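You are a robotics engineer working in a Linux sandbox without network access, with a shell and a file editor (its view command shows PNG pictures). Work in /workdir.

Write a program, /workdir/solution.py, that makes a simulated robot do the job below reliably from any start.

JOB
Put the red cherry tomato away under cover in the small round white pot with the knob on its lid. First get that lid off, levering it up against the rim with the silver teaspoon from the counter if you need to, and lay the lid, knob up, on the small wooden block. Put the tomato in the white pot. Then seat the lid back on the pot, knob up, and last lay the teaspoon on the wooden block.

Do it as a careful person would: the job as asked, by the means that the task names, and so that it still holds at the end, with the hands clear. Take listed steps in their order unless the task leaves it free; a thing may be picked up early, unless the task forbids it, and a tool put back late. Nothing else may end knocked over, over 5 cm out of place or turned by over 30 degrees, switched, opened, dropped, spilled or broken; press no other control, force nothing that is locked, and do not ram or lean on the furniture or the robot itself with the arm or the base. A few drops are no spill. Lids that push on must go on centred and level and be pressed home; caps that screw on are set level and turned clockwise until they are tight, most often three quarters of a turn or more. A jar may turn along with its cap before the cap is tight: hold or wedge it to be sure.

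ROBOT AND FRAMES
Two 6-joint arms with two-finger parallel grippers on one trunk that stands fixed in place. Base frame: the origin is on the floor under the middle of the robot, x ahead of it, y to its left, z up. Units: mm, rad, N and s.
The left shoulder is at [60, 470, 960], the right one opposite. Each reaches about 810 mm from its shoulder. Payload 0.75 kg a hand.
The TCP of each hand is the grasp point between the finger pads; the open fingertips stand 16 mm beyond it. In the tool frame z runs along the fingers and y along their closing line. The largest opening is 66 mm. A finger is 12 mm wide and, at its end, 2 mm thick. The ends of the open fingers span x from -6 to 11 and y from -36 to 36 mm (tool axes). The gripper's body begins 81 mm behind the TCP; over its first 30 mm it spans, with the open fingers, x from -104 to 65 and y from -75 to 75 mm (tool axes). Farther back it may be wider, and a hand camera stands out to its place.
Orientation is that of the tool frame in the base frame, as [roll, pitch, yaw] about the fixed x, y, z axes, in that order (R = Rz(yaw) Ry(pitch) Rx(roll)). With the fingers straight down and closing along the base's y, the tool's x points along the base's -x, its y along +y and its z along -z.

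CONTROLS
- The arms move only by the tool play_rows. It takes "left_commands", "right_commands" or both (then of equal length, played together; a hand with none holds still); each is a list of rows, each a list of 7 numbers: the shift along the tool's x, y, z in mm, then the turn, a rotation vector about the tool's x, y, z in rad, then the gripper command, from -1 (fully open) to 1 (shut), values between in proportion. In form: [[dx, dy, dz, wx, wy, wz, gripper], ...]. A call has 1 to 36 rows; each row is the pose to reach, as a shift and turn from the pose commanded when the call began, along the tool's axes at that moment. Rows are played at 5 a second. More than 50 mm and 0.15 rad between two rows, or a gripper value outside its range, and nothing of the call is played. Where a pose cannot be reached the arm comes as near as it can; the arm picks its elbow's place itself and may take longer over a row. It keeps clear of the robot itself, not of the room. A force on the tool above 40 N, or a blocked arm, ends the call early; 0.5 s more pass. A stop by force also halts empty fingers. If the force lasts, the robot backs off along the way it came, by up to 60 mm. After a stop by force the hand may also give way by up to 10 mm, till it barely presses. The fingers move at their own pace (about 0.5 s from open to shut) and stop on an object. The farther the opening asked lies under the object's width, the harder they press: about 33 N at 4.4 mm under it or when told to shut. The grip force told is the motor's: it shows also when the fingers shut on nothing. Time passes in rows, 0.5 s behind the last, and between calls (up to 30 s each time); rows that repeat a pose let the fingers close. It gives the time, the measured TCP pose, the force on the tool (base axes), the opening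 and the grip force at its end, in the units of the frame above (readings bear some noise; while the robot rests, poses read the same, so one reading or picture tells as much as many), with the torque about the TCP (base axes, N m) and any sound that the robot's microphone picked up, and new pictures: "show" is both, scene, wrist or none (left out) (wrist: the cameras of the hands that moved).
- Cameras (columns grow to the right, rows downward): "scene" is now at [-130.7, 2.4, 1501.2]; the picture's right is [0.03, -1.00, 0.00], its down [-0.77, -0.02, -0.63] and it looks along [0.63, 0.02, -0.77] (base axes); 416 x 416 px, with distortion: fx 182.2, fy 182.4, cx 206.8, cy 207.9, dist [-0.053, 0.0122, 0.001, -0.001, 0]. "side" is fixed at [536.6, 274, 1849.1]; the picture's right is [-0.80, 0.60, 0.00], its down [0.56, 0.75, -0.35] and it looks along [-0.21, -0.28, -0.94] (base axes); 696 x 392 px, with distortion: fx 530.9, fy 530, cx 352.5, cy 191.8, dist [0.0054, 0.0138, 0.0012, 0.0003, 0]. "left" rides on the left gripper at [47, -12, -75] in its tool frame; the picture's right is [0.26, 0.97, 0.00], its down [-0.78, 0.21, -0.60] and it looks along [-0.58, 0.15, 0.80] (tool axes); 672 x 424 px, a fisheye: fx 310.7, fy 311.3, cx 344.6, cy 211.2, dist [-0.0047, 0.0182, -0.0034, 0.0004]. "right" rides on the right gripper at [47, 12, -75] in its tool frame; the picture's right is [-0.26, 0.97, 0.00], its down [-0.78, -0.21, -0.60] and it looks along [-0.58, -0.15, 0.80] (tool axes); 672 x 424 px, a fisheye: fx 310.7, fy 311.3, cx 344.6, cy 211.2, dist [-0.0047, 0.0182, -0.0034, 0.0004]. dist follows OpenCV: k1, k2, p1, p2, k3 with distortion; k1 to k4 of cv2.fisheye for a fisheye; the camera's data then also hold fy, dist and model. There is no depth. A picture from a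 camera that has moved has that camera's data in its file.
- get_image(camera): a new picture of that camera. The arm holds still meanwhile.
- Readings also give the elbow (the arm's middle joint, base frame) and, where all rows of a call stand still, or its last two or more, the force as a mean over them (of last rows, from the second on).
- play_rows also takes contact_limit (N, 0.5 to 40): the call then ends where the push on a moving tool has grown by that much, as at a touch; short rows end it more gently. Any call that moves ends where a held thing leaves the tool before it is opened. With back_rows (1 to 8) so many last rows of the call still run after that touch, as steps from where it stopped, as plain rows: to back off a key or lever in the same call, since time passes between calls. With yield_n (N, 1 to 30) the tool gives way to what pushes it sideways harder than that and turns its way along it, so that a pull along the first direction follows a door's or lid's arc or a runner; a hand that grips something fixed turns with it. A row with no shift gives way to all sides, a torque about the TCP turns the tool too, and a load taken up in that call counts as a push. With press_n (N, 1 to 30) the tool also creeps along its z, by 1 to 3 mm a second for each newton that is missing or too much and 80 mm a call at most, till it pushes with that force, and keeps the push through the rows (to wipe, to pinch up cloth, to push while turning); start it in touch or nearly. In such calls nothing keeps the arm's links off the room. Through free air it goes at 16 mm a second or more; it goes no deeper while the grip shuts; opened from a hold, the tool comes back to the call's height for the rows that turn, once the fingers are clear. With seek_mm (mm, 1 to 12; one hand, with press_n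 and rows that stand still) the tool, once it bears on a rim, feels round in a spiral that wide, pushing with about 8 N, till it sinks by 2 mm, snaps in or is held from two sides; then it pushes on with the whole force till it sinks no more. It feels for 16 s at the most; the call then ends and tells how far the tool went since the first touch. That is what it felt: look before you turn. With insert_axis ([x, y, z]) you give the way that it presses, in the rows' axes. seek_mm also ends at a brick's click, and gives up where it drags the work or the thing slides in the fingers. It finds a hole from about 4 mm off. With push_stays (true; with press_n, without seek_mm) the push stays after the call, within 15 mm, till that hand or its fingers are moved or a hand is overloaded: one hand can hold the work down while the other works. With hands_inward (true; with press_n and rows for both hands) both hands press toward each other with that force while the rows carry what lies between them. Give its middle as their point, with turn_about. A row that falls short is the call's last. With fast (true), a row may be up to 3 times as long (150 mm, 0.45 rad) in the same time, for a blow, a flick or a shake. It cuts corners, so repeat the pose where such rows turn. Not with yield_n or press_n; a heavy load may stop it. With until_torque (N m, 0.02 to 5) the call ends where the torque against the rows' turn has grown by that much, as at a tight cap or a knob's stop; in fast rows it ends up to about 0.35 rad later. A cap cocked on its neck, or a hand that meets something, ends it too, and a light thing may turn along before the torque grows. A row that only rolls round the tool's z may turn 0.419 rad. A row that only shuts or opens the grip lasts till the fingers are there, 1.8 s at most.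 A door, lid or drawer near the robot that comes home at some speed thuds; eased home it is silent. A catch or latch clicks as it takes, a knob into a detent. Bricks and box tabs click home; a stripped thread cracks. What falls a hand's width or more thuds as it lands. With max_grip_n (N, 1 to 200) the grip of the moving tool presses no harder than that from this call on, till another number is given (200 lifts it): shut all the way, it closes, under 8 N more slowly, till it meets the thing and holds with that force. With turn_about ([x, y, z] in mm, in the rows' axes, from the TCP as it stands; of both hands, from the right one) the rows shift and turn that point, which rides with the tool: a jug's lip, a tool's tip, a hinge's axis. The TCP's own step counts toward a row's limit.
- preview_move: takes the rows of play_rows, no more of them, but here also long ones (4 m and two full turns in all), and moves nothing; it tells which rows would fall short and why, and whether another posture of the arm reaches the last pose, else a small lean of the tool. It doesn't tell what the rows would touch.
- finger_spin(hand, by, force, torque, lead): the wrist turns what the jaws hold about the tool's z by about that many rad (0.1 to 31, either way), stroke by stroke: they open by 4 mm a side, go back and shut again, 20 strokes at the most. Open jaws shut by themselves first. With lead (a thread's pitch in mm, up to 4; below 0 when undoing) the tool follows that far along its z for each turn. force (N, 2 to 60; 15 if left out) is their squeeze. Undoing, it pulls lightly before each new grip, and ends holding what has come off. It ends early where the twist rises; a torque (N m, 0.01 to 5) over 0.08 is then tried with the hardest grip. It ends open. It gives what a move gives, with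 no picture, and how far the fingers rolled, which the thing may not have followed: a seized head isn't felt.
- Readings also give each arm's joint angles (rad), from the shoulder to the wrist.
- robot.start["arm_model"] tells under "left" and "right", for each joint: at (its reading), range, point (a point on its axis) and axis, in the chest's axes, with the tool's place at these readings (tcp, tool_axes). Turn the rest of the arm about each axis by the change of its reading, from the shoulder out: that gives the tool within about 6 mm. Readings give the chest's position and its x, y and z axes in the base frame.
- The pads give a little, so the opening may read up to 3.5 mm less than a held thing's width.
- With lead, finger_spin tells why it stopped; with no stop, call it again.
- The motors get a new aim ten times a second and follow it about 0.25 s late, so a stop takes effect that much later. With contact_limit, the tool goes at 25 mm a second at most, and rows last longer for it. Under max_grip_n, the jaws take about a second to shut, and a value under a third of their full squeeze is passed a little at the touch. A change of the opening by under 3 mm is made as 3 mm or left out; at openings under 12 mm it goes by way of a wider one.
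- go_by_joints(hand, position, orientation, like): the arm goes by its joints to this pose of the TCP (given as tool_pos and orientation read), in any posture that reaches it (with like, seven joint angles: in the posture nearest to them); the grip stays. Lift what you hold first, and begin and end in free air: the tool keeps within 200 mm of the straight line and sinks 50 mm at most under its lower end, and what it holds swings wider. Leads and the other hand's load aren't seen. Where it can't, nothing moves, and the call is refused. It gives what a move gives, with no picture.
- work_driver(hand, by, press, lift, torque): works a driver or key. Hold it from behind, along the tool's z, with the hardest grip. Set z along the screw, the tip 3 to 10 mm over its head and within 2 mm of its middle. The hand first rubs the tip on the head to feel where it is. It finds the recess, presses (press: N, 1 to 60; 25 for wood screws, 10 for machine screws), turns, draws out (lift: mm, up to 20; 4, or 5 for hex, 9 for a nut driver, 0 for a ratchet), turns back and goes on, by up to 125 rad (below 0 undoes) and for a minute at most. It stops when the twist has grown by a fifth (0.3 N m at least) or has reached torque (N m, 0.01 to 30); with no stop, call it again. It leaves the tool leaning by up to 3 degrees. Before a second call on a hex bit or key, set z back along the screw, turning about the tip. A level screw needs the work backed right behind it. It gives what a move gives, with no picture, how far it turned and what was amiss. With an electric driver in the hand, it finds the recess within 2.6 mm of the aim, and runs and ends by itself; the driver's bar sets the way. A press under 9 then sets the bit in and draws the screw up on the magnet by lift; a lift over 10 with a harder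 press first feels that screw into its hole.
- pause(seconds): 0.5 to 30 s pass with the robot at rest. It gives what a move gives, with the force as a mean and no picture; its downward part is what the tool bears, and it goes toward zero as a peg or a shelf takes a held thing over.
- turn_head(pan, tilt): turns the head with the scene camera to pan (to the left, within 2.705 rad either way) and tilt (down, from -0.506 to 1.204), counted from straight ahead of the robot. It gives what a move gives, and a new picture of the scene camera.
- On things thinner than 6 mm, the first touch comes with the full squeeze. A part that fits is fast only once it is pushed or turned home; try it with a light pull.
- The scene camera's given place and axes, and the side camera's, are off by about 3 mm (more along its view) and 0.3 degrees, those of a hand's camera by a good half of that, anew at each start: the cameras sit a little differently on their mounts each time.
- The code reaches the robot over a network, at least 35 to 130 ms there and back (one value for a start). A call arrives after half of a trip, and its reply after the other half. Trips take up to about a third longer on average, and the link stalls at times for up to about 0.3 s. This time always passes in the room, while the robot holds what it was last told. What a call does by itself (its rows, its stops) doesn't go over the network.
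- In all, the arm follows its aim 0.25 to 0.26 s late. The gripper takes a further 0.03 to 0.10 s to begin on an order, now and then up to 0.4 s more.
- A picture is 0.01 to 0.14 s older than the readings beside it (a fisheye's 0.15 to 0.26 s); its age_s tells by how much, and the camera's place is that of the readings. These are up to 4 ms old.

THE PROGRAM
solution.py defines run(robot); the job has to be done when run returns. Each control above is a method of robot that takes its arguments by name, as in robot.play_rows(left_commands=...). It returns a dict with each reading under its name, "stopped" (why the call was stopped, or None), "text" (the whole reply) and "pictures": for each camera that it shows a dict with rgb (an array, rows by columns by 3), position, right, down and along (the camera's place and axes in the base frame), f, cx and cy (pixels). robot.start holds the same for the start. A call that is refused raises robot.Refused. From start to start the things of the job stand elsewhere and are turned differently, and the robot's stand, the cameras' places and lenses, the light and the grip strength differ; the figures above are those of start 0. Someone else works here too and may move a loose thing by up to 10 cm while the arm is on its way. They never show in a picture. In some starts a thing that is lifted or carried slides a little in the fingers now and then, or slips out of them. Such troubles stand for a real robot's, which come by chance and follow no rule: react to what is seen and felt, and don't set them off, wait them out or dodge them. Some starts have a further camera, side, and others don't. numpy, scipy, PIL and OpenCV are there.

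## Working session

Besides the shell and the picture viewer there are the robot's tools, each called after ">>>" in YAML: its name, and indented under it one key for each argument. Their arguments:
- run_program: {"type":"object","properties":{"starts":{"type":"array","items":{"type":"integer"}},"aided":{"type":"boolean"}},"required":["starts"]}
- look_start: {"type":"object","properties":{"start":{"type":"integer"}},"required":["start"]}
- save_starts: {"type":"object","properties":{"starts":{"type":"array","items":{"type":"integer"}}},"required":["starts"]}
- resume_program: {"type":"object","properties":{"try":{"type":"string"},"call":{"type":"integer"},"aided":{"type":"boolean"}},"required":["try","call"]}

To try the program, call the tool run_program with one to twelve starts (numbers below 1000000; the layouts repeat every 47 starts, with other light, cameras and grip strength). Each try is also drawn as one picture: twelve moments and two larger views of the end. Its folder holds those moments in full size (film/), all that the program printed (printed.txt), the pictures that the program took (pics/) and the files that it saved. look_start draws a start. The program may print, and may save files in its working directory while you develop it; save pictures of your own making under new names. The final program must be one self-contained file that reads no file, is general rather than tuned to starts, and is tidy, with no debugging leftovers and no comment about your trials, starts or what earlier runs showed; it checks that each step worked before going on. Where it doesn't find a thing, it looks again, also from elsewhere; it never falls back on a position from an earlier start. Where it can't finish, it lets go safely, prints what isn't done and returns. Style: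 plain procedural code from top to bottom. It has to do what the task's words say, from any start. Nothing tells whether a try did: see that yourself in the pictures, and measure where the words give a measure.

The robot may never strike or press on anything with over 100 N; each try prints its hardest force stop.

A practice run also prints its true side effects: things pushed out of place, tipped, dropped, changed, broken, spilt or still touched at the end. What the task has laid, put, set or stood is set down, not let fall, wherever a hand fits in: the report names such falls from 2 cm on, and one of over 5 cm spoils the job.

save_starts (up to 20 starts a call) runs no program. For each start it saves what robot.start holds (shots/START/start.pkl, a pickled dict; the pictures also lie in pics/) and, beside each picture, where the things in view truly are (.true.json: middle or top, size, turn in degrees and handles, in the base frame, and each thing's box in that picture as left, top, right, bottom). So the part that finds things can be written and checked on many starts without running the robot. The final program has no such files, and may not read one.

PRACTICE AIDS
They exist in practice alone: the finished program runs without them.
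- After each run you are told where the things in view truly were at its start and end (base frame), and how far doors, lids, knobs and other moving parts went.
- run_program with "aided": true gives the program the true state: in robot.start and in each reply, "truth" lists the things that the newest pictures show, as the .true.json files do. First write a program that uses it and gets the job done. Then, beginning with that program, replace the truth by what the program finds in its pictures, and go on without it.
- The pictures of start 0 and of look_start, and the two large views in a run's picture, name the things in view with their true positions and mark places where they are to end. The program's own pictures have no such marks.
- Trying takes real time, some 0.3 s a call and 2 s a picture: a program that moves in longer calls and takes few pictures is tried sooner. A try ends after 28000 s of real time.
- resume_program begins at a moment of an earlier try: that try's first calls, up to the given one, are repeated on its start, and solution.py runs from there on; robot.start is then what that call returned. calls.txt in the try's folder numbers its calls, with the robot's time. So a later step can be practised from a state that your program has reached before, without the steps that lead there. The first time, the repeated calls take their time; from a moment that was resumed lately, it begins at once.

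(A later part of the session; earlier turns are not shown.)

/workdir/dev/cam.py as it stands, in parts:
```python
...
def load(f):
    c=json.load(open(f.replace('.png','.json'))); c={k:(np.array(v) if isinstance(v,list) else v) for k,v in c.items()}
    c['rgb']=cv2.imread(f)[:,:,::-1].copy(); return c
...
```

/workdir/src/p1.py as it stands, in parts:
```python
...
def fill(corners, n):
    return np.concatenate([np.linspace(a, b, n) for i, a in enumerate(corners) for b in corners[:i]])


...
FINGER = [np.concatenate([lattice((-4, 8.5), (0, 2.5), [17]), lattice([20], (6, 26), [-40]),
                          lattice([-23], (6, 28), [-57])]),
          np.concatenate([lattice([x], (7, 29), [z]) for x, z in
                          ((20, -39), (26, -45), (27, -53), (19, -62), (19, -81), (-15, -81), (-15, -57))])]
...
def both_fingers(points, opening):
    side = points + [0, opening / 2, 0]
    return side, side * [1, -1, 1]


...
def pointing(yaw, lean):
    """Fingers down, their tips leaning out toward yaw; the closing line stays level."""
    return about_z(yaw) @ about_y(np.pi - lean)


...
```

```bash
cd /workdir; cat runs/007_start0/dbg.txt | cut -c1-190
```

```text
[  1]   move right n14 to [ 290.  -451.2 1155. ] e [-1.3 -3.3  2.3] dq [-30 -12   2  19  -5 -26] s [-1 -1  1 -1 -1 -1] F [ 9.  3. 10.]
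[  3]   move left n13 to [ 290.   451.2 1155. ] e [-0.7  1.6  1.5] dq [ 21  -5  -1 -17   0  14] s [ 1 -1  1  1 -1  1] F [12. -2. 12.]
[  5]   move left n20 to [ 490.   30. 1050.] e [-0.9  0.5 -1.6] dq [-1 -1  5  2  2 -2] s [-1  1 -1 -1 -1  1] F [-18.  19.  -8.]
[  6] hold aim    0    0    0    0    0    0 | q    1    4   17    4    4   -5 | lag   -1   -4  -17   -4   -4    5 | posed    1    2   20    4    0   -5 [-17.  16.  -7.]
[  7] hold aim    0    0    0    0    0    0 | q    1    4   15    4    4   -5 | lag   -1   -4  -15   -4   -4    5 | posed    1    2   18    4    2   -5 [-14.  16.  -7.]
[  8] hold aim    0    0    0    0    0    0 | q    1    4   15    4    4   -5 | lag   -1   -4  -15   -4   -4    5 | posed    1    2   18    4    1   -5 [-14.  14.  -6.]
[  9] hold aim    0    0    0    0    0    0 | q    1    5   13    4    4   -3 | lag   -1   -5  -13   -4   -4    3 | posed    1    3   16    4    2   -6 [-13.  12.  -4.]
[ 10] hold aim    0    0    0    0    0    0 | q    1    5   13    4    4   -3 | lag   -1   -5  -13   -4   -4    3 | posed    0    4   14    4    3   -6 [-11.  12.  -3.]
[ 11] hold aim    0    0    0    0    0    0 | q    1    5   12    2    4   -3 | lag   -1   -5  -12   -2   -4    3 | posed    1    4   15    2    1   -2 [-11.  10.  -3.]
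[ 12] j1j4j5 aim    2    0    0    3    3    0 | q    1    5   12    2    2    0 | lag    1   -5  -12    1    1   -0 | posed    1    4   16    2   -1   -1 [-0. -0.  4.]
[ 13] j1j4j5 aim    4    0    0    6    6    0 | q    3    5   12   -0    9    4 | lag    1   -5  -12    6   -3   -4 | posed    4    6   12   -1    9    5 [-19.  18. -10.]
[ 14] j1j4j5 aim    6    0    0    9    9    0 | q    3    7   12   11    9   -1 | lag    3   -7  -12   -2   -0    1 | posed    3    6   13   11    8   -2 [-6.  6. -1.]
[ 15] j1j4j5 aim    8    0    0   12   12    0 | q    7    7   12   11    9   -1 | lag    1   -7  -12    1    3    1 | posed    7    5   15   11    7   -2 [-1. -1.  4.]
[ 16] j1j4j5 aim   10    0    0   15   15    0 | q   10    7   12   11   13    4 | lag    0   -7  -12    4    2   -4 | posed   10    5   15   11    9    2 [-10.   8.  -3.]
[ 17] j1j4j5 aim   12    0    0   18   18    0 | q   10    7   12   18   18   -3 | lag    2   -7  -12    0   -0    3 | posed   10    6   13   19   17   -3 [-15.  15.  -7.]
[ 18] j1j4j5 aim   14    0    0   21   21    0 | q   12    7   12   21   20   -1 | lag    2   -7  -12    0    1    1 | posed   12    7   11   21   19   -0 [-6.  5. -1.]
[ 19] j1j4j5 aim   12    0    0   18   18    0 | q   12    7   10   19   20   -1 | lag    0   -7  -10   -1   -2    1 | posed   12    7   13   20   17   -1 [-13.  13.  -5.]
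[ 20] j1j4j5 aim   10    0    0   15   15    0 | q   12    9   10   19   20   -1 | lag   -2   -9  -10   -4   -5    1 | posed   12    8   10   20   18   -1 [-14.  16.  -6.]
[ 21] j1j4j5 aim    8    0    0   12   12    0 | q    8   11    5   11   16    4 | lag    0  -11   -5    1   -4   -4 | posed    9   10    6   11   14    2 [ 3. -3.  5.]
[ 22] j1j4j5 aim    6    0    0    9    9    0 | q    7   11    5   14   15   -1 | lag   -1  -11   -5   -5   -6    1 | posed    6    9    8   15   12   -2 [-4.  4.  1.]
[ 23] j1j4j5 aim    4    0    0    6    6    0 | q    5   12    5    5   11    4 | lag   -1  -12   -5    1   -5   -4 | posed    4   11    6    6   10    4 [-2.  3.  2.]
[ 24] j1j4j5 aim    2    0    0    3    3    0 | q    1   12    5    9   11    0 | lag    1  -12   -5   -6   -8   -0 | posed    2   11    5    8   10   -1 [-8.  9. -2.]
[ 25] j1j4j5 aim    0    0    0    0    0    0 | q    1   12    3    2    9    0 | lag   -1  -12   -3   -2   -9   -0 | posed    2   12    4   -0    8    1 [-8.  9. -2.]
[ 26] j1j4j5 aim   -2    0    0   -3   -3    0 | q   -2   12    3    2    9   -5 | lag    0  -12   -3   -5  -12    5 | posed   -2   12    4    1    9   -5 [-15.  16.  -7.]
[ 27] j1j4j5 aim   -4    0    0   -6   -6    0 | q   -2   12    3   -5   -3    0 | lag   -2  -12   -3   -1   -3   -0 | posed   -2   13    4   -6   -4    0 [ 8. -8.  8.]
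[ 28] j1j4j5 aim   -6    0    0   -9   -9    0 | q   -6   14    3   -5   -3    0 | lag    0  -14   -3   -4   -6   -0 | posed   -5   12    6   -4   -4   -1 [-6.  8. -2.]
[ 29] j1j4j5 aim   -8    0    0  -12  -12    0 | q   -7   14    3  -10   -5   -3 | lag   -1  -14   -3   -2   -7    3 | posed   -8   12    7  -10   -9   -5 [-0. -1.  4.]
[ 30] j1j4j5 aim  -10    0    0  -15  -15    0 | q   -7   14    3  -10   -6    0 | lag   -3  -14   -3   -5   -9   -0 | posed   -8   13    6  -11   -8   -0 [-1.  1.  2.]
[ 31] j1j4j5 aim   -8    0    0  -12  -12    0 | q   -7   14    5  -14   -8    6 | lag   -1  -14   -5    2   -4   -6 | posed   -9   13    6  -12  -10    4 [ 6. -7.  6.]
[ 32] j1j4j5 aim   -6    0    0   -9   -9    0 | q   -7   14    5   -8   -5    0 | lag    1  -14   -5   -1   -4   -0 | posed   -8   14    6   -7   -5   -2 [ 1. -2.  4.]
[ 33] j1j4j5 aim   -4    0    0   -6   -6    0 | q   -4   14    5   -8   -6    4 | lag    0  -14   -5    2   -0   -4 | posed   -5   14    6   -9   -8    4 [ 6. -7.  7.]
[ 34] j1j4j5 aim   -2    0    0   -3   -3    0 | q   -2   14    5   -5    4    2 | lag    0  -14   -5    2   -7   -2 | posed   -2   14    7   -5    2    2 [-4.  4.  1.]
[ 35] j1j4j5 aim    0    0    0    0    0    0 | q    1   14    5   -5    4    6 | lag   -1  -14   -5    5   -4   -6 | posed    1   13    8   -6    1    7 [-4.  1.  1.]
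[ 36] j1j4j5 aim    2    0    0    3    3    0 | q    1   14    5    4    6    0 | lag    1  -14   -5   -1   -3   -0 | posed    0   14    6    6    4   -1 [-8.  8. -4.]
[ 37] j1j4j5 aim    4    0    0    6    6    0 | q    1   14    6    4    6    0 | lag    3  -14   -6    2   -0   -0 | posed    1   14    7    5    3   -0 [ 3. -3.  4.]
[ 38] elbow  aim    4    0    4    6    6    3 | q    3   16    8    4    4    0 | lag    1  -16   -4    2    2    3 | posed    2   14   10    6    4   -1 [ 8. -9.  7.]
[ 39] elbow  aim    4    0    8    6    6    6 | q    3   16   13    9    4    0 | lag    1  -16   -5   -3    2    6 | posed    3   13   17    8    1    2 [  8. -10.   7.]
[ 40] elbow  aim    4    0   12    6    6    9 | q    3   16   15    4   11   13 | lag    1  -16   -3    2   -5   -4 | posed    3   14   17    5   10   11 [-11.  10.  -6.]
[ 41] elbow  aim    4    0   16    6    6   12 | q    3   16   17    4   11   13 | lag    1  -16   -1    2   -5   -1 | posed    3   15   18    5   11   11 [  8. -10.   8.]
[ 42] elbow  aim    4    0   20    6    6   15 | q    3   16   22   11    8   13 | lag    1  -16   -2   -5   -2    2 | posed    4   14   25   11    6   11 [ 7. -6.  4.]
[ 43] elbow  aim    4    0   24    6    6   18 | q    3   16   31   11    4   13 | lag    1  -16   -7   -5    2    5 | posed    4   15   32   11    4   11 [ 10. -10.   8.]
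[ 44] elbow  aim    4    0   28    6    6   21 | q    3   16   31    9   13   20 | lag    1  -16   -3   -3   -7    1 | posed    3   15   31    8   14   18 [-12.  13.  -6.]
[ 45] elbow  aim    4    0   32    6    6   24 | q    3   16   31    7   13   20 | lag    1  -16    1   -1   -7    4 | posed    4   15   32    7   14   21 [ 5. -5.  6.]
[ 46] elbow  aim    4    0   28    6    6   21 | q    3   16   33    7   13   21 | lag    1  -16   -5   -1   -7   -0 | posed    4   15   32    7   13   21 [-8.  6. -3.]
[ 47] elbow  aim    4    0   24    6    6   18 | q    5   16   31    4   13   21 | lag   -1  -16   -7    2   -7   -3 | posed    4   16   32    5   11   21 [-3.  2. -0.]
[ 48] elbow  aim    4    0   20    6    6   15 | q    5   16   29    4   13   21 | lag   -1  -16   -9    2   -7   -6 | posed    4   17   29    5   14   21 [-16.  15. -10.]
[ 49] elbow  aim    4    0   16    6    6   12 | q    5   18   20    4   16   14 | lag   -1  -18   -4    2  -10   -2 | posed    4   15   24    4   13   15 [-17.  17.  -9.]
[ 50] elbow  aim    4    0   12    6    6    9 | q    3   18   20   11    9    6 | lag    1  -18   -8   -5   -3    3 | posed    4   16   22   11    7    5 [ 2. -0.  1.]
[ 51] elbow  aim    4    0    8    6    6    6 | q    3   18   20    9    9    6 | lag    1  -18  -12   -3   -3   -0 | posed    4   17   20    8    9    7 [-8.  6. -4.]
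[ 52] elbow  aim    4    0    4    6    6    3 | q    3   18   10    7   16    6 | lag    1  -18   -6   -1  -10   -3 | posed    4   16   11    6   14    7 [-2.  2.  0.]
[ 53] elbow  aim    4    0    0    6    6    0 | q    3   18    6    5   16   -1 | lag    1  -18   -6    1  -10    1 | posed    4   18    6    5   17   -0 [-15.  17.  -9.]
[ 54] elbow  aim    4    0   -4    6    6   -3 | q    3   18    6    5   13   -1 | lag    1  -18  -10    1   -7   -2 | posed    3   18    4    7   13   -3 [-6.  6. -3.]
[ 55] elbow  aim    4    0   -8    6    6   -6 | q    3   18   -1    5   16   -1 | lag    1  -18   -7    1  -10   -5 | posed    4   16    1    6   14   -2 [-15.  17. -10.]
[ 56] elbow  aim    4    0  -12    6    6   -9 | q    3   18   -4   11   15  -12 | lag    1  -18   -8   -5   -9    3 | posed    3   16   -2   11   13  -12 [-10.  10.  -5.]
[ 57] elbow  aim    4    0  -16    6    6  -12 | q    3   18  -14    9   20  -12 | lag    1  -18   -2   -3  -14   -0 | posed    3   18  -15   10   20  -14 [-3.  3. -1.]
[ 58] elbow  aim    4    0  -12    6    6   -9 | q    3   18  -13    7   15  -12 | lag    1  -18    1   -1   -9    3 | posed    3   16   -9    7   11  -12 [ 5. -5.  6.]
[ 59] elbow  aim    4    0   -8    6    6   -6 | q    3   18   -2    4    8   -1 | lag    1  -18   -6    2   -2   -5 | posed    3   17   -1    5    6   -2 [-4.  3. -3.]
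[ 60] elbow  aim    4    0   -4    6    6   -3 | q    3   18   -2    4    8   -1 | lag    1  -18   -2    2   -2   -2 | posed    4   18   -1    5    8   -2 [ 10. -10.   8.]
[ 61] elbow  aim    4    0    0    6    6    0 | q    3   18   -1   11    9   -1 | lag    1  -18    1   -5   -3    1 | posed    4   18   -2   10   10   -1 [ 3. -2.  2.]
[ 62] elbow  aim    4    0    4    6    6    3 | q    3   18    8   11    9   -1 | lag    1  -18   -4   -5   -3    4 | posed    3   16   12   10    5   -2 [ 5. -5.  5.]
[ 63] elbow  aim    4    0    8    6    6    6 | q    3   18   10    5    9    6 | lag    1  -18   -2    1   -3   -0 | posed    4   17   13    6    7    7 [-2.  0. -1.]
[ 64] elbow  aim    4    0   12    6    6    9 | q    3   18   15    5    9    6 | lag    1  -18   -3    1   -3    3 | posed    3   17   17    7    7    5 [ 10. -11.   9.]
[ 65] elbow  aim    4    0   16    6    6   12 | q    3   18   15   12    9    6 | lag    1  -18    1   -6   -3    6 | posed    3   17   17   14    7    6 [ 5. -2.  2.]
[ 66] should aim    4   -6   16    6    6   12 | q    3   18   26   11    6    6 | lag    1  -24  -10   -5   -0    6 | posed    2   16   29   13    2    5 [ 13. -15.   8.]
[ 67] should aim    4  -12   16    6    6   12 | q    3   18   26   11   11    6 | lag    1  -30  -10   -5   -5    6 | posed    3   16   28   10    9    6 [-3.  2. -6.]
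[ 68] should aim    4  -18   16    6    6   12 | q    3   18   26   12   13    6 | lag    1  -36  -10   -6   -7    6 | posed    2   16   27   13   12    5 [ 9. -9.  1.]
[ 69] should aim    4  -24   16    6    6   12 | q    3   18   24   11   13    6 | lag    1  -42   -8   -5   -7    6 | posed    3   16   26   10   13    6 [ 6. -7. -2.]
[ 70] should aim    4  -30   16    6    6   12 | q    3   16   22   14   13    6 | lag    1  -46   -6   -8   -7    6 | posed    2   16   22   14   13    6 [ 13. -11.   1.]
[ 71] should aim    4  -36   16    6    6   12 | q    1   12   20   14   15    6 | lag    3  -48   -4   -8   -9    6 | posed    2   14   18   14   16    5 [ 14. -15.   3.]
[ 72] should aim    4  -42   16    6    6   12 | q    1    9   19   14   18    6 | lag    3  -51   -3   -8  -12    6 | posed    2    8   21   13   17    6 [ 1. -2. -8.]
[ 73] should aim    4  -48   16    6    6   12 | q    1    2   19   12   16    6 | lag    3  -50   -3   -6  -10    6 | posed    2    1   19   13   16    6 [ 9. -9. -4.]
[ 74] should aim    4  -54   16    6    6   12 | q    1   -9   20   12   13    6 | lag    3  -45   -4   -6   -7    6 | posed    1  -11   24   14   10    4 [ 18. -17.   5.]
[ 75] should aim    4  -60   16    6    6   12 | q    1  -10   20   12   16    6 | lag    3  -50   -4   -6  -10    6 | posed    1  -12   25   14   14    5 [ 3. -4. -6.]
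[ 76] should aim    4  -54   16    6    6   12 | q    1  -10   20   12   16    6 | lag    3  -44   -4   -6  -10    6 | posed    1  -12   24   14   13    5 [ 12. -15.   4.]
[ 77] should aim    4  -48   16    6    6   12 | q    1  -12   26   11   15    6 | lag    3  -36  -10   -5   -9    6 | posed    2  -12   27   10   13    6 [ -7.   7. -11.]
[ 78] should aim    4  -42   16    6    6   12 | q    1  -12   26   11    9    6 | lag    3  -30  -10   -5   -3    6 | posed    2  -12   27   10    8    6 [ 15. -16.   7.]
[ 79] should aim    4  -36   16    6    6   12 | q    1  -12   26   11    9    6 | lag    3  -24  -10   -5   -3    6 | posed    1  -13   27   13    8    4 [ 8. -8.  4.]
[ 80] should aim    4  -30   16    6    6   12 | q    1  -12   26    9    6    6 | lag    3  -18  -10   -3   -0    6 | posed    2  -13   29   11    4    5 [-2.  2. -0.]
[ 81] should aim    4  -24   16    6    6   12 | q    1  -12   26    9    8    6 | lag    3  -12  -10   -3   -2    6 | posed    2  -13   28    8    6    7 [-1.  1.  1.]
[ 82] should aim    4  -18   16    6    6   12 | q    1  -12   27    9   11    6 | lag    3   -6  -11   -3   -5    6 | posed    2  -13   29    8    9    7 [-1.  2.  3.]
[ 83] should aim    4  -12   16    6    6   12 | q    3   -9   26    9   11    6 | lag    1   -3  -10   -3   -5    6 | posed    3   -8   25    8   13    8 [-15.  16.  -7.]
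[ 84] should aim    4   -6   16    6    6   12 | q    3   -7   26    9    8    6 | lag    1    1  -10   -3   -2    6 | posed    3   -9   29    8    5    8 [ 2. -3.  7.]
[ 85] should aim    4    0   16    6    6   12 | q    3    5   24    9   16    6 | lag    1   -5   -8   -3  -10    6 | posed    2    3   27    9   14    6 [-19.  19. -10.]
[ 86] should aim    4    6   16    6    6   12 | q    3    7   24    9   13    6 | lag    1   -1   -8   -3   -7    6 | posed    2    6   24    8   13    7 [-4.  3.  3.]
[ 87] should aim    4   12   16    6    6   12 | q    3   11   24    9    8    6 | lag    1    1   -8   -3   -2    6 | posed    3   11   24    8    8    8 [ 0. -1.  6.]
[ 88] big    aim   44  -58  116   66  -54   72 | q   43  -16  122   63  -50   69 | lag    1  -42   -6    3   -4    3 | posed   43  -17  123   63  -52   68 [ 21. -20.   5.]
[ 89] hold   aim   44  -58  116   66  -54   72 | q   43  -17  122   63  -50   69 | lag    1  -41   -6    3   -4    3 | posed   43  -17  123   63  -51   68 [ 18. -19.   4.]
[ 90] big    aim    4   12   16    6    6   12 | q    5   16   27   16   11    9 | lag   -1   -4  -11  -10   -5    3 | posed    4   17   28   16   11    8 [-19.  20. -10.]
[ 91] hold   aim    4   12   16    6    6   12 | q    5   18   27   16   11    9 | lag   -1   -6  -11  -10   -5    3 | posed    4   17   26   16   12    7 [-12.  14.  -6.]
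[ 92] big    aim   44  -58  116   66  -54   72 | q   40  -14  106   56  -38   74 | lag    4  -44   10   10  -16   -2 | posed   41  -16  110   56  -41   74 [ 20. -21.   8.]
[ 93] hold   aim   44  -58  116   66  -54   72 | q   42  -14  106   56  -38   74 | lag    2  -44   10   10  -16   -2 | posed   41  -16  111   55  -41   74 [ 19. -18.   5.]
[ 94] big    aim    4   12   16    6    6   12 | q    7   16   27   11   13   18 | lag   -3   -4  -11   -5   -7   -6 | posed    6   15   28   11   13   16 [-18.  20. -10.]
[ 95] hold   aim    4   12   16    6    6   12 | q    7   16   27    9   13   18 | lag   -3   -4  -11   -3   -7   -6 | posed    6   15   29   11   11   16 [-18.  18.  -8.]
[ 96] big    aim   44  -58  116   66  -54   72 | q   42  -16  116   65  -43   70 | lag    2  -42    0    1  -11    2 | posed   42  -18  119   63  -45   71 [ 15. -16.   4.]
[ 97] hold   aim   44  -58  116   66  -54   72 | q   43  -17  116   65  -43   72 | lag    1  -41    0    1  -11   -0 | posed   42  -18  119   66  -45   70 [ 16. -15.   4.]
[ 98] big    aim    4   12   16    6    6   12 | q    7   19   22   11   18   13 | lag   -3   -7   -6   -5  -12   -1 | posed    6   16   25   11   16   12 [-14.  14.  -6.]
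[ 99] hold   aim    4   12   16    6    6   12 | q    7   19   20   11   18   13 | lag   -3   -7   -4   -5  -12   -1 | posed    6   17   24   11   17   11 [-14.  13.  -6.]
[100] big    aim   44  -58  116   66  -54   72 | q   40  -17  115   54  -46   76 | lag    4  -41    1   12   -8   -4 | posed   41  -20  118   54  -50   75 [ 20. -21.   8.]
[101] hold   aim   44  -58  116   66  -54   72 | q   42  -19  116   54  -48   76 | lag    2  -39    0   12   -6   -4 | posed   41  -19  118   55  -49   75 [ 19. -19.   6.]
[102] big    aim    4   12   16    6    6   12 | q    3   12   33   19    9    7 | lag    1   -0  -17  -13   -3    5 | posed    3   12   33   22   10    6 [-19.  19. -10.]
[103] hold   aim    4   12   16    6    6   12 | q    3   12   31   19    9    7 | lag    1   -0  -15  -13   -3    5 | posed    3   13   31   22   11    5 [-17.  18.  -8.]
[103] END 153.1 cpu 1 {'left': array([0., 0., 0., 0., 0., 0., 0., 0., 0.]), 'right': array([0., 0., 0., 0., 0., 0., 0., 0., 0.])}
```

```bash
cd /workdir; for r in runs/00[4-7]*; do echo $r $(stat -c %y $r/solution.py | cut -c12-19) $(stat -c %y $r/log.pkl | cut -c12-19) $(tail -1 $r/calls.txt); done; uptime; nproc; ps aux --sort=-%cpu | head -5 | cut -c1-150
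python3 - <<'EOF'
import sys,pickle; sys.path.insert(0,'dev')
import cv2,numpy as np
D=pickle.load(open('runs/006_start0/log.pkl','rb'))
def g(i,x0,y0,w,h,k):
    im=cv2.imdecode(D['views'][i]['png'],1)[:,:,::-1][y0:y0+h,x0:x0+w]
    return cv2.resize(im,None,fx=k,fy=k,interpolation=cv2.INTER_CUBIC)
cv2.imwrite('pics/a.png',np.vstack([np.hstack([g(28,70,0,180,130,4),g(11,450,20,180,130,4)]),np.hstack([g(30,210,0,288,208,2.5),g(31,210,0,288,208,2.5)])]))
EOF
```

```text
runs/004_start0 16:15:20 16:19:47 75 117.7 s get_image
runs/004_start2 16:15:22 16:19:41 75 113.8 s get_image
runs/004_start3 16:15:15 16:19:48 75 118.5 s get_image
runs/004_start5 16:15:21 16:19:36 75 112.1 s get_image
runs/005_start0 18:20:43 18:28:33 42 83.8 s get_image
runs/006_start0 18:32:07 18:47:34 108 192.1 s get_image
runs/007_start0 19:14:00 19:23:26 103 153.1 s play_rows
 19:27:18 up  1:26,  0 users,  load average: 0.00, 0.02, 0.00
2
USER       PID %CPU %MEM    VSZ   RSS TTY      STAT START   TIME COMMAND
root         1  0.2  0.3  64792 12920 ?        S<Ll 18:00   0:11 /process_api --firecracker-init --addr 0.0.0.0:2024 --max-ws-buffer-size 32768 --bloc
root        47  0.0  0.0      0     0 ?        I    18:00   0:00 [kworker/1:1-events]
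root        11  0.0  0.0      0     0 ?        I    18:00   0:00 [kworker/0:1-events]
```

View /workdir/pics/a.png

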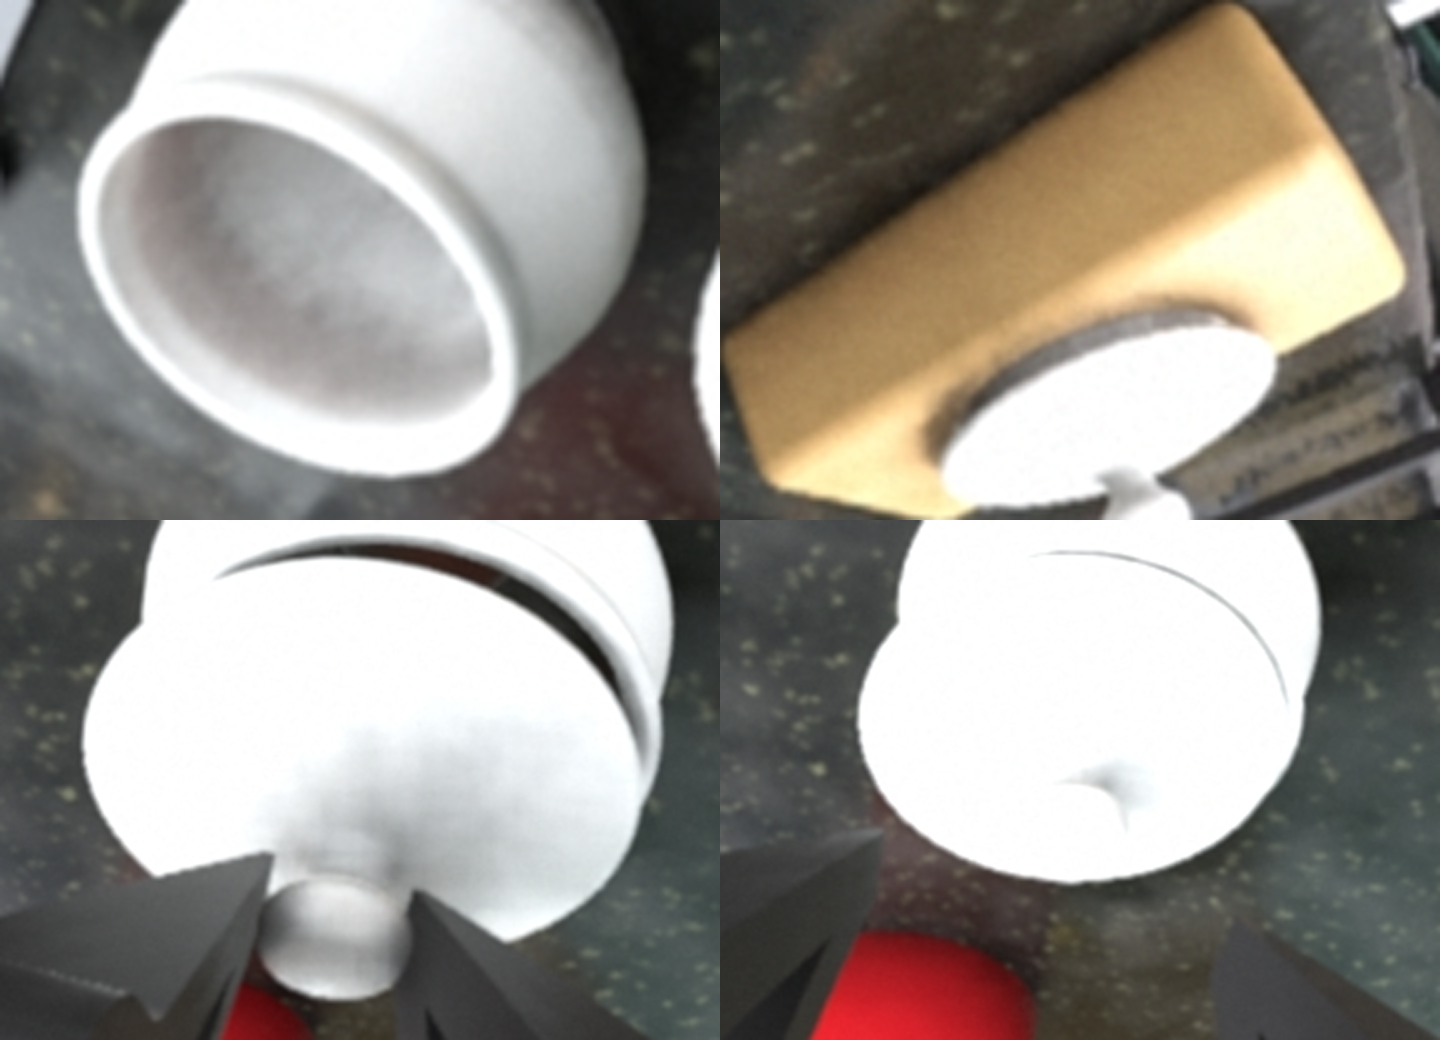

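```bash
cd /workdir; cat > dev/depth.py <<'EOF'
exec(open('/workdir/src/p1.py').read())
pts=np.concatenate([fill(p,40) for p in FINGER])
for gap in (30,33):
  P=np.concatenate(both_fingers(pts,gap))
  for lean in range(0,61,10):
    R=pointing(0,np.radians(lean)); Q=(P-[2,0,11])@R.T   # relative to the tomato's middle
    best=(-9,0)
    for s in np.arange(-15,26,1.):
        r=np.hypot(Q[:,0]+s,Q[:,1]); d=Q[r>34.7,2].min()
        if d>best[0]: best=(round(d,1),s)
    d,s=best; print(gap,lean,'below rim',d,'outward',s,'| along',round(d/np.cos(np.radians(lean)),1),'cross at',round(s-d*np.tan(np.radians(lean)),1))
EOF
python3 dev/depth.py; sed -n '/^def follow/,$p' src/p2.py | head -30
```

```text
30 0 below rim 31.9 outward 2.0 | along 31.9 cross at 2.0
30 10 below rim 30.3 outward 10.0 | along 30.8 cross at 4.7
30 20 below rim 26.5 outward 15.0 | along 28.2 cross at 5.4
30 30 below rim 21.7 outward 21.0 | along 25.1 cross at 8.5
30 40 below rim 15.4 outward 21.0 | along 20.1 cross at 8.1
30 50 below rim 9.7 outward 21.0 | along 15.1 cross at 9.4
30 60 below rim 3.3 outward 19.0 | along 6.6 cross at 13.3
33 0 below rim 27.6 outward 2.0 | along 27.6 cross at 2.0
33 10 below rim 26.4 outward 10.0 | along 26.8 cross at 5.3
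33 20 below rim 24.0 outward 14.0 | along 25.5 cross at 5.3
33 30 below rim 19.5 outward 20.0 | along 22.5 cross at 8.7
33 40 below rim 14.5 outward 20.0 | along 18.9 cross at 7.8
33 50 below rim 8.3 outward 19.0 | along 12.9 cross at 9.1
33 60 below rim 2.8 outward 20.0 | along 5.6 cross at 15.2
def follow(hand, path, step):
    """Moves through true joint angles, aiming past each of them by the lag that friction causes."""
    at, sense, aims = read_joints(hand), STATE["senses"][hand], [STATE["aims"][hand]]
    extra = np.clip(aims[0] - at - friction_lag(at, sense), -0.02, 0.02)
    for left, q in zip(range(len(path), 0, -1), np.array(path) - STATE["offsets"][hand][:6]):
        reverses = (q - at) * sense < -0.001
        extra = np.where(reverses, 0, extra * np.exp(-abs(q - at) / 0.04))
        sense = np.where(reverses, -sense, sense)
        at = np.where((q - at) * sense > 0, q, at)
        last, aim = aims[-1], at + friction_lag(at, sense) + extra
        pace = min(1.5 * step, 4 * left ** 2)
        aims += [last + share * (aim - last) for share in pieces(hand, last, aim, pace, min(pace / 250, 0.11))]
    STATE["senses"][hand] = sense
    send(hand, aims[1:] + aims[-1:] * 2)


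def nearest_joints(hand, pose):
    return np.clip(joints_for(hand, *pose), JOINT_LOW - 0.05, JOINT_HIGH + 0.05)


def line(hand, start, goal, step):
    """Joint angles that take the TCP along a straight line, as far as the arm's reach allows."""
    p0, p1 = tool_pose(hand, start)[0], tool_pose(hand, goal)[0]
    return [nearest_joints(hand, (p0 + share * (p1 - p0), tool_pose(hand, start + share * (goal - start))[1]))
            for share in pieces(hand, start, goal, step, 0.08)]


def go(hand, pose, step=6, within=None):
    """Moves straight to the pose, and corrects what is left of the way until it is within so many mm."""
    goal = nearest_joints(hand, pose)
```

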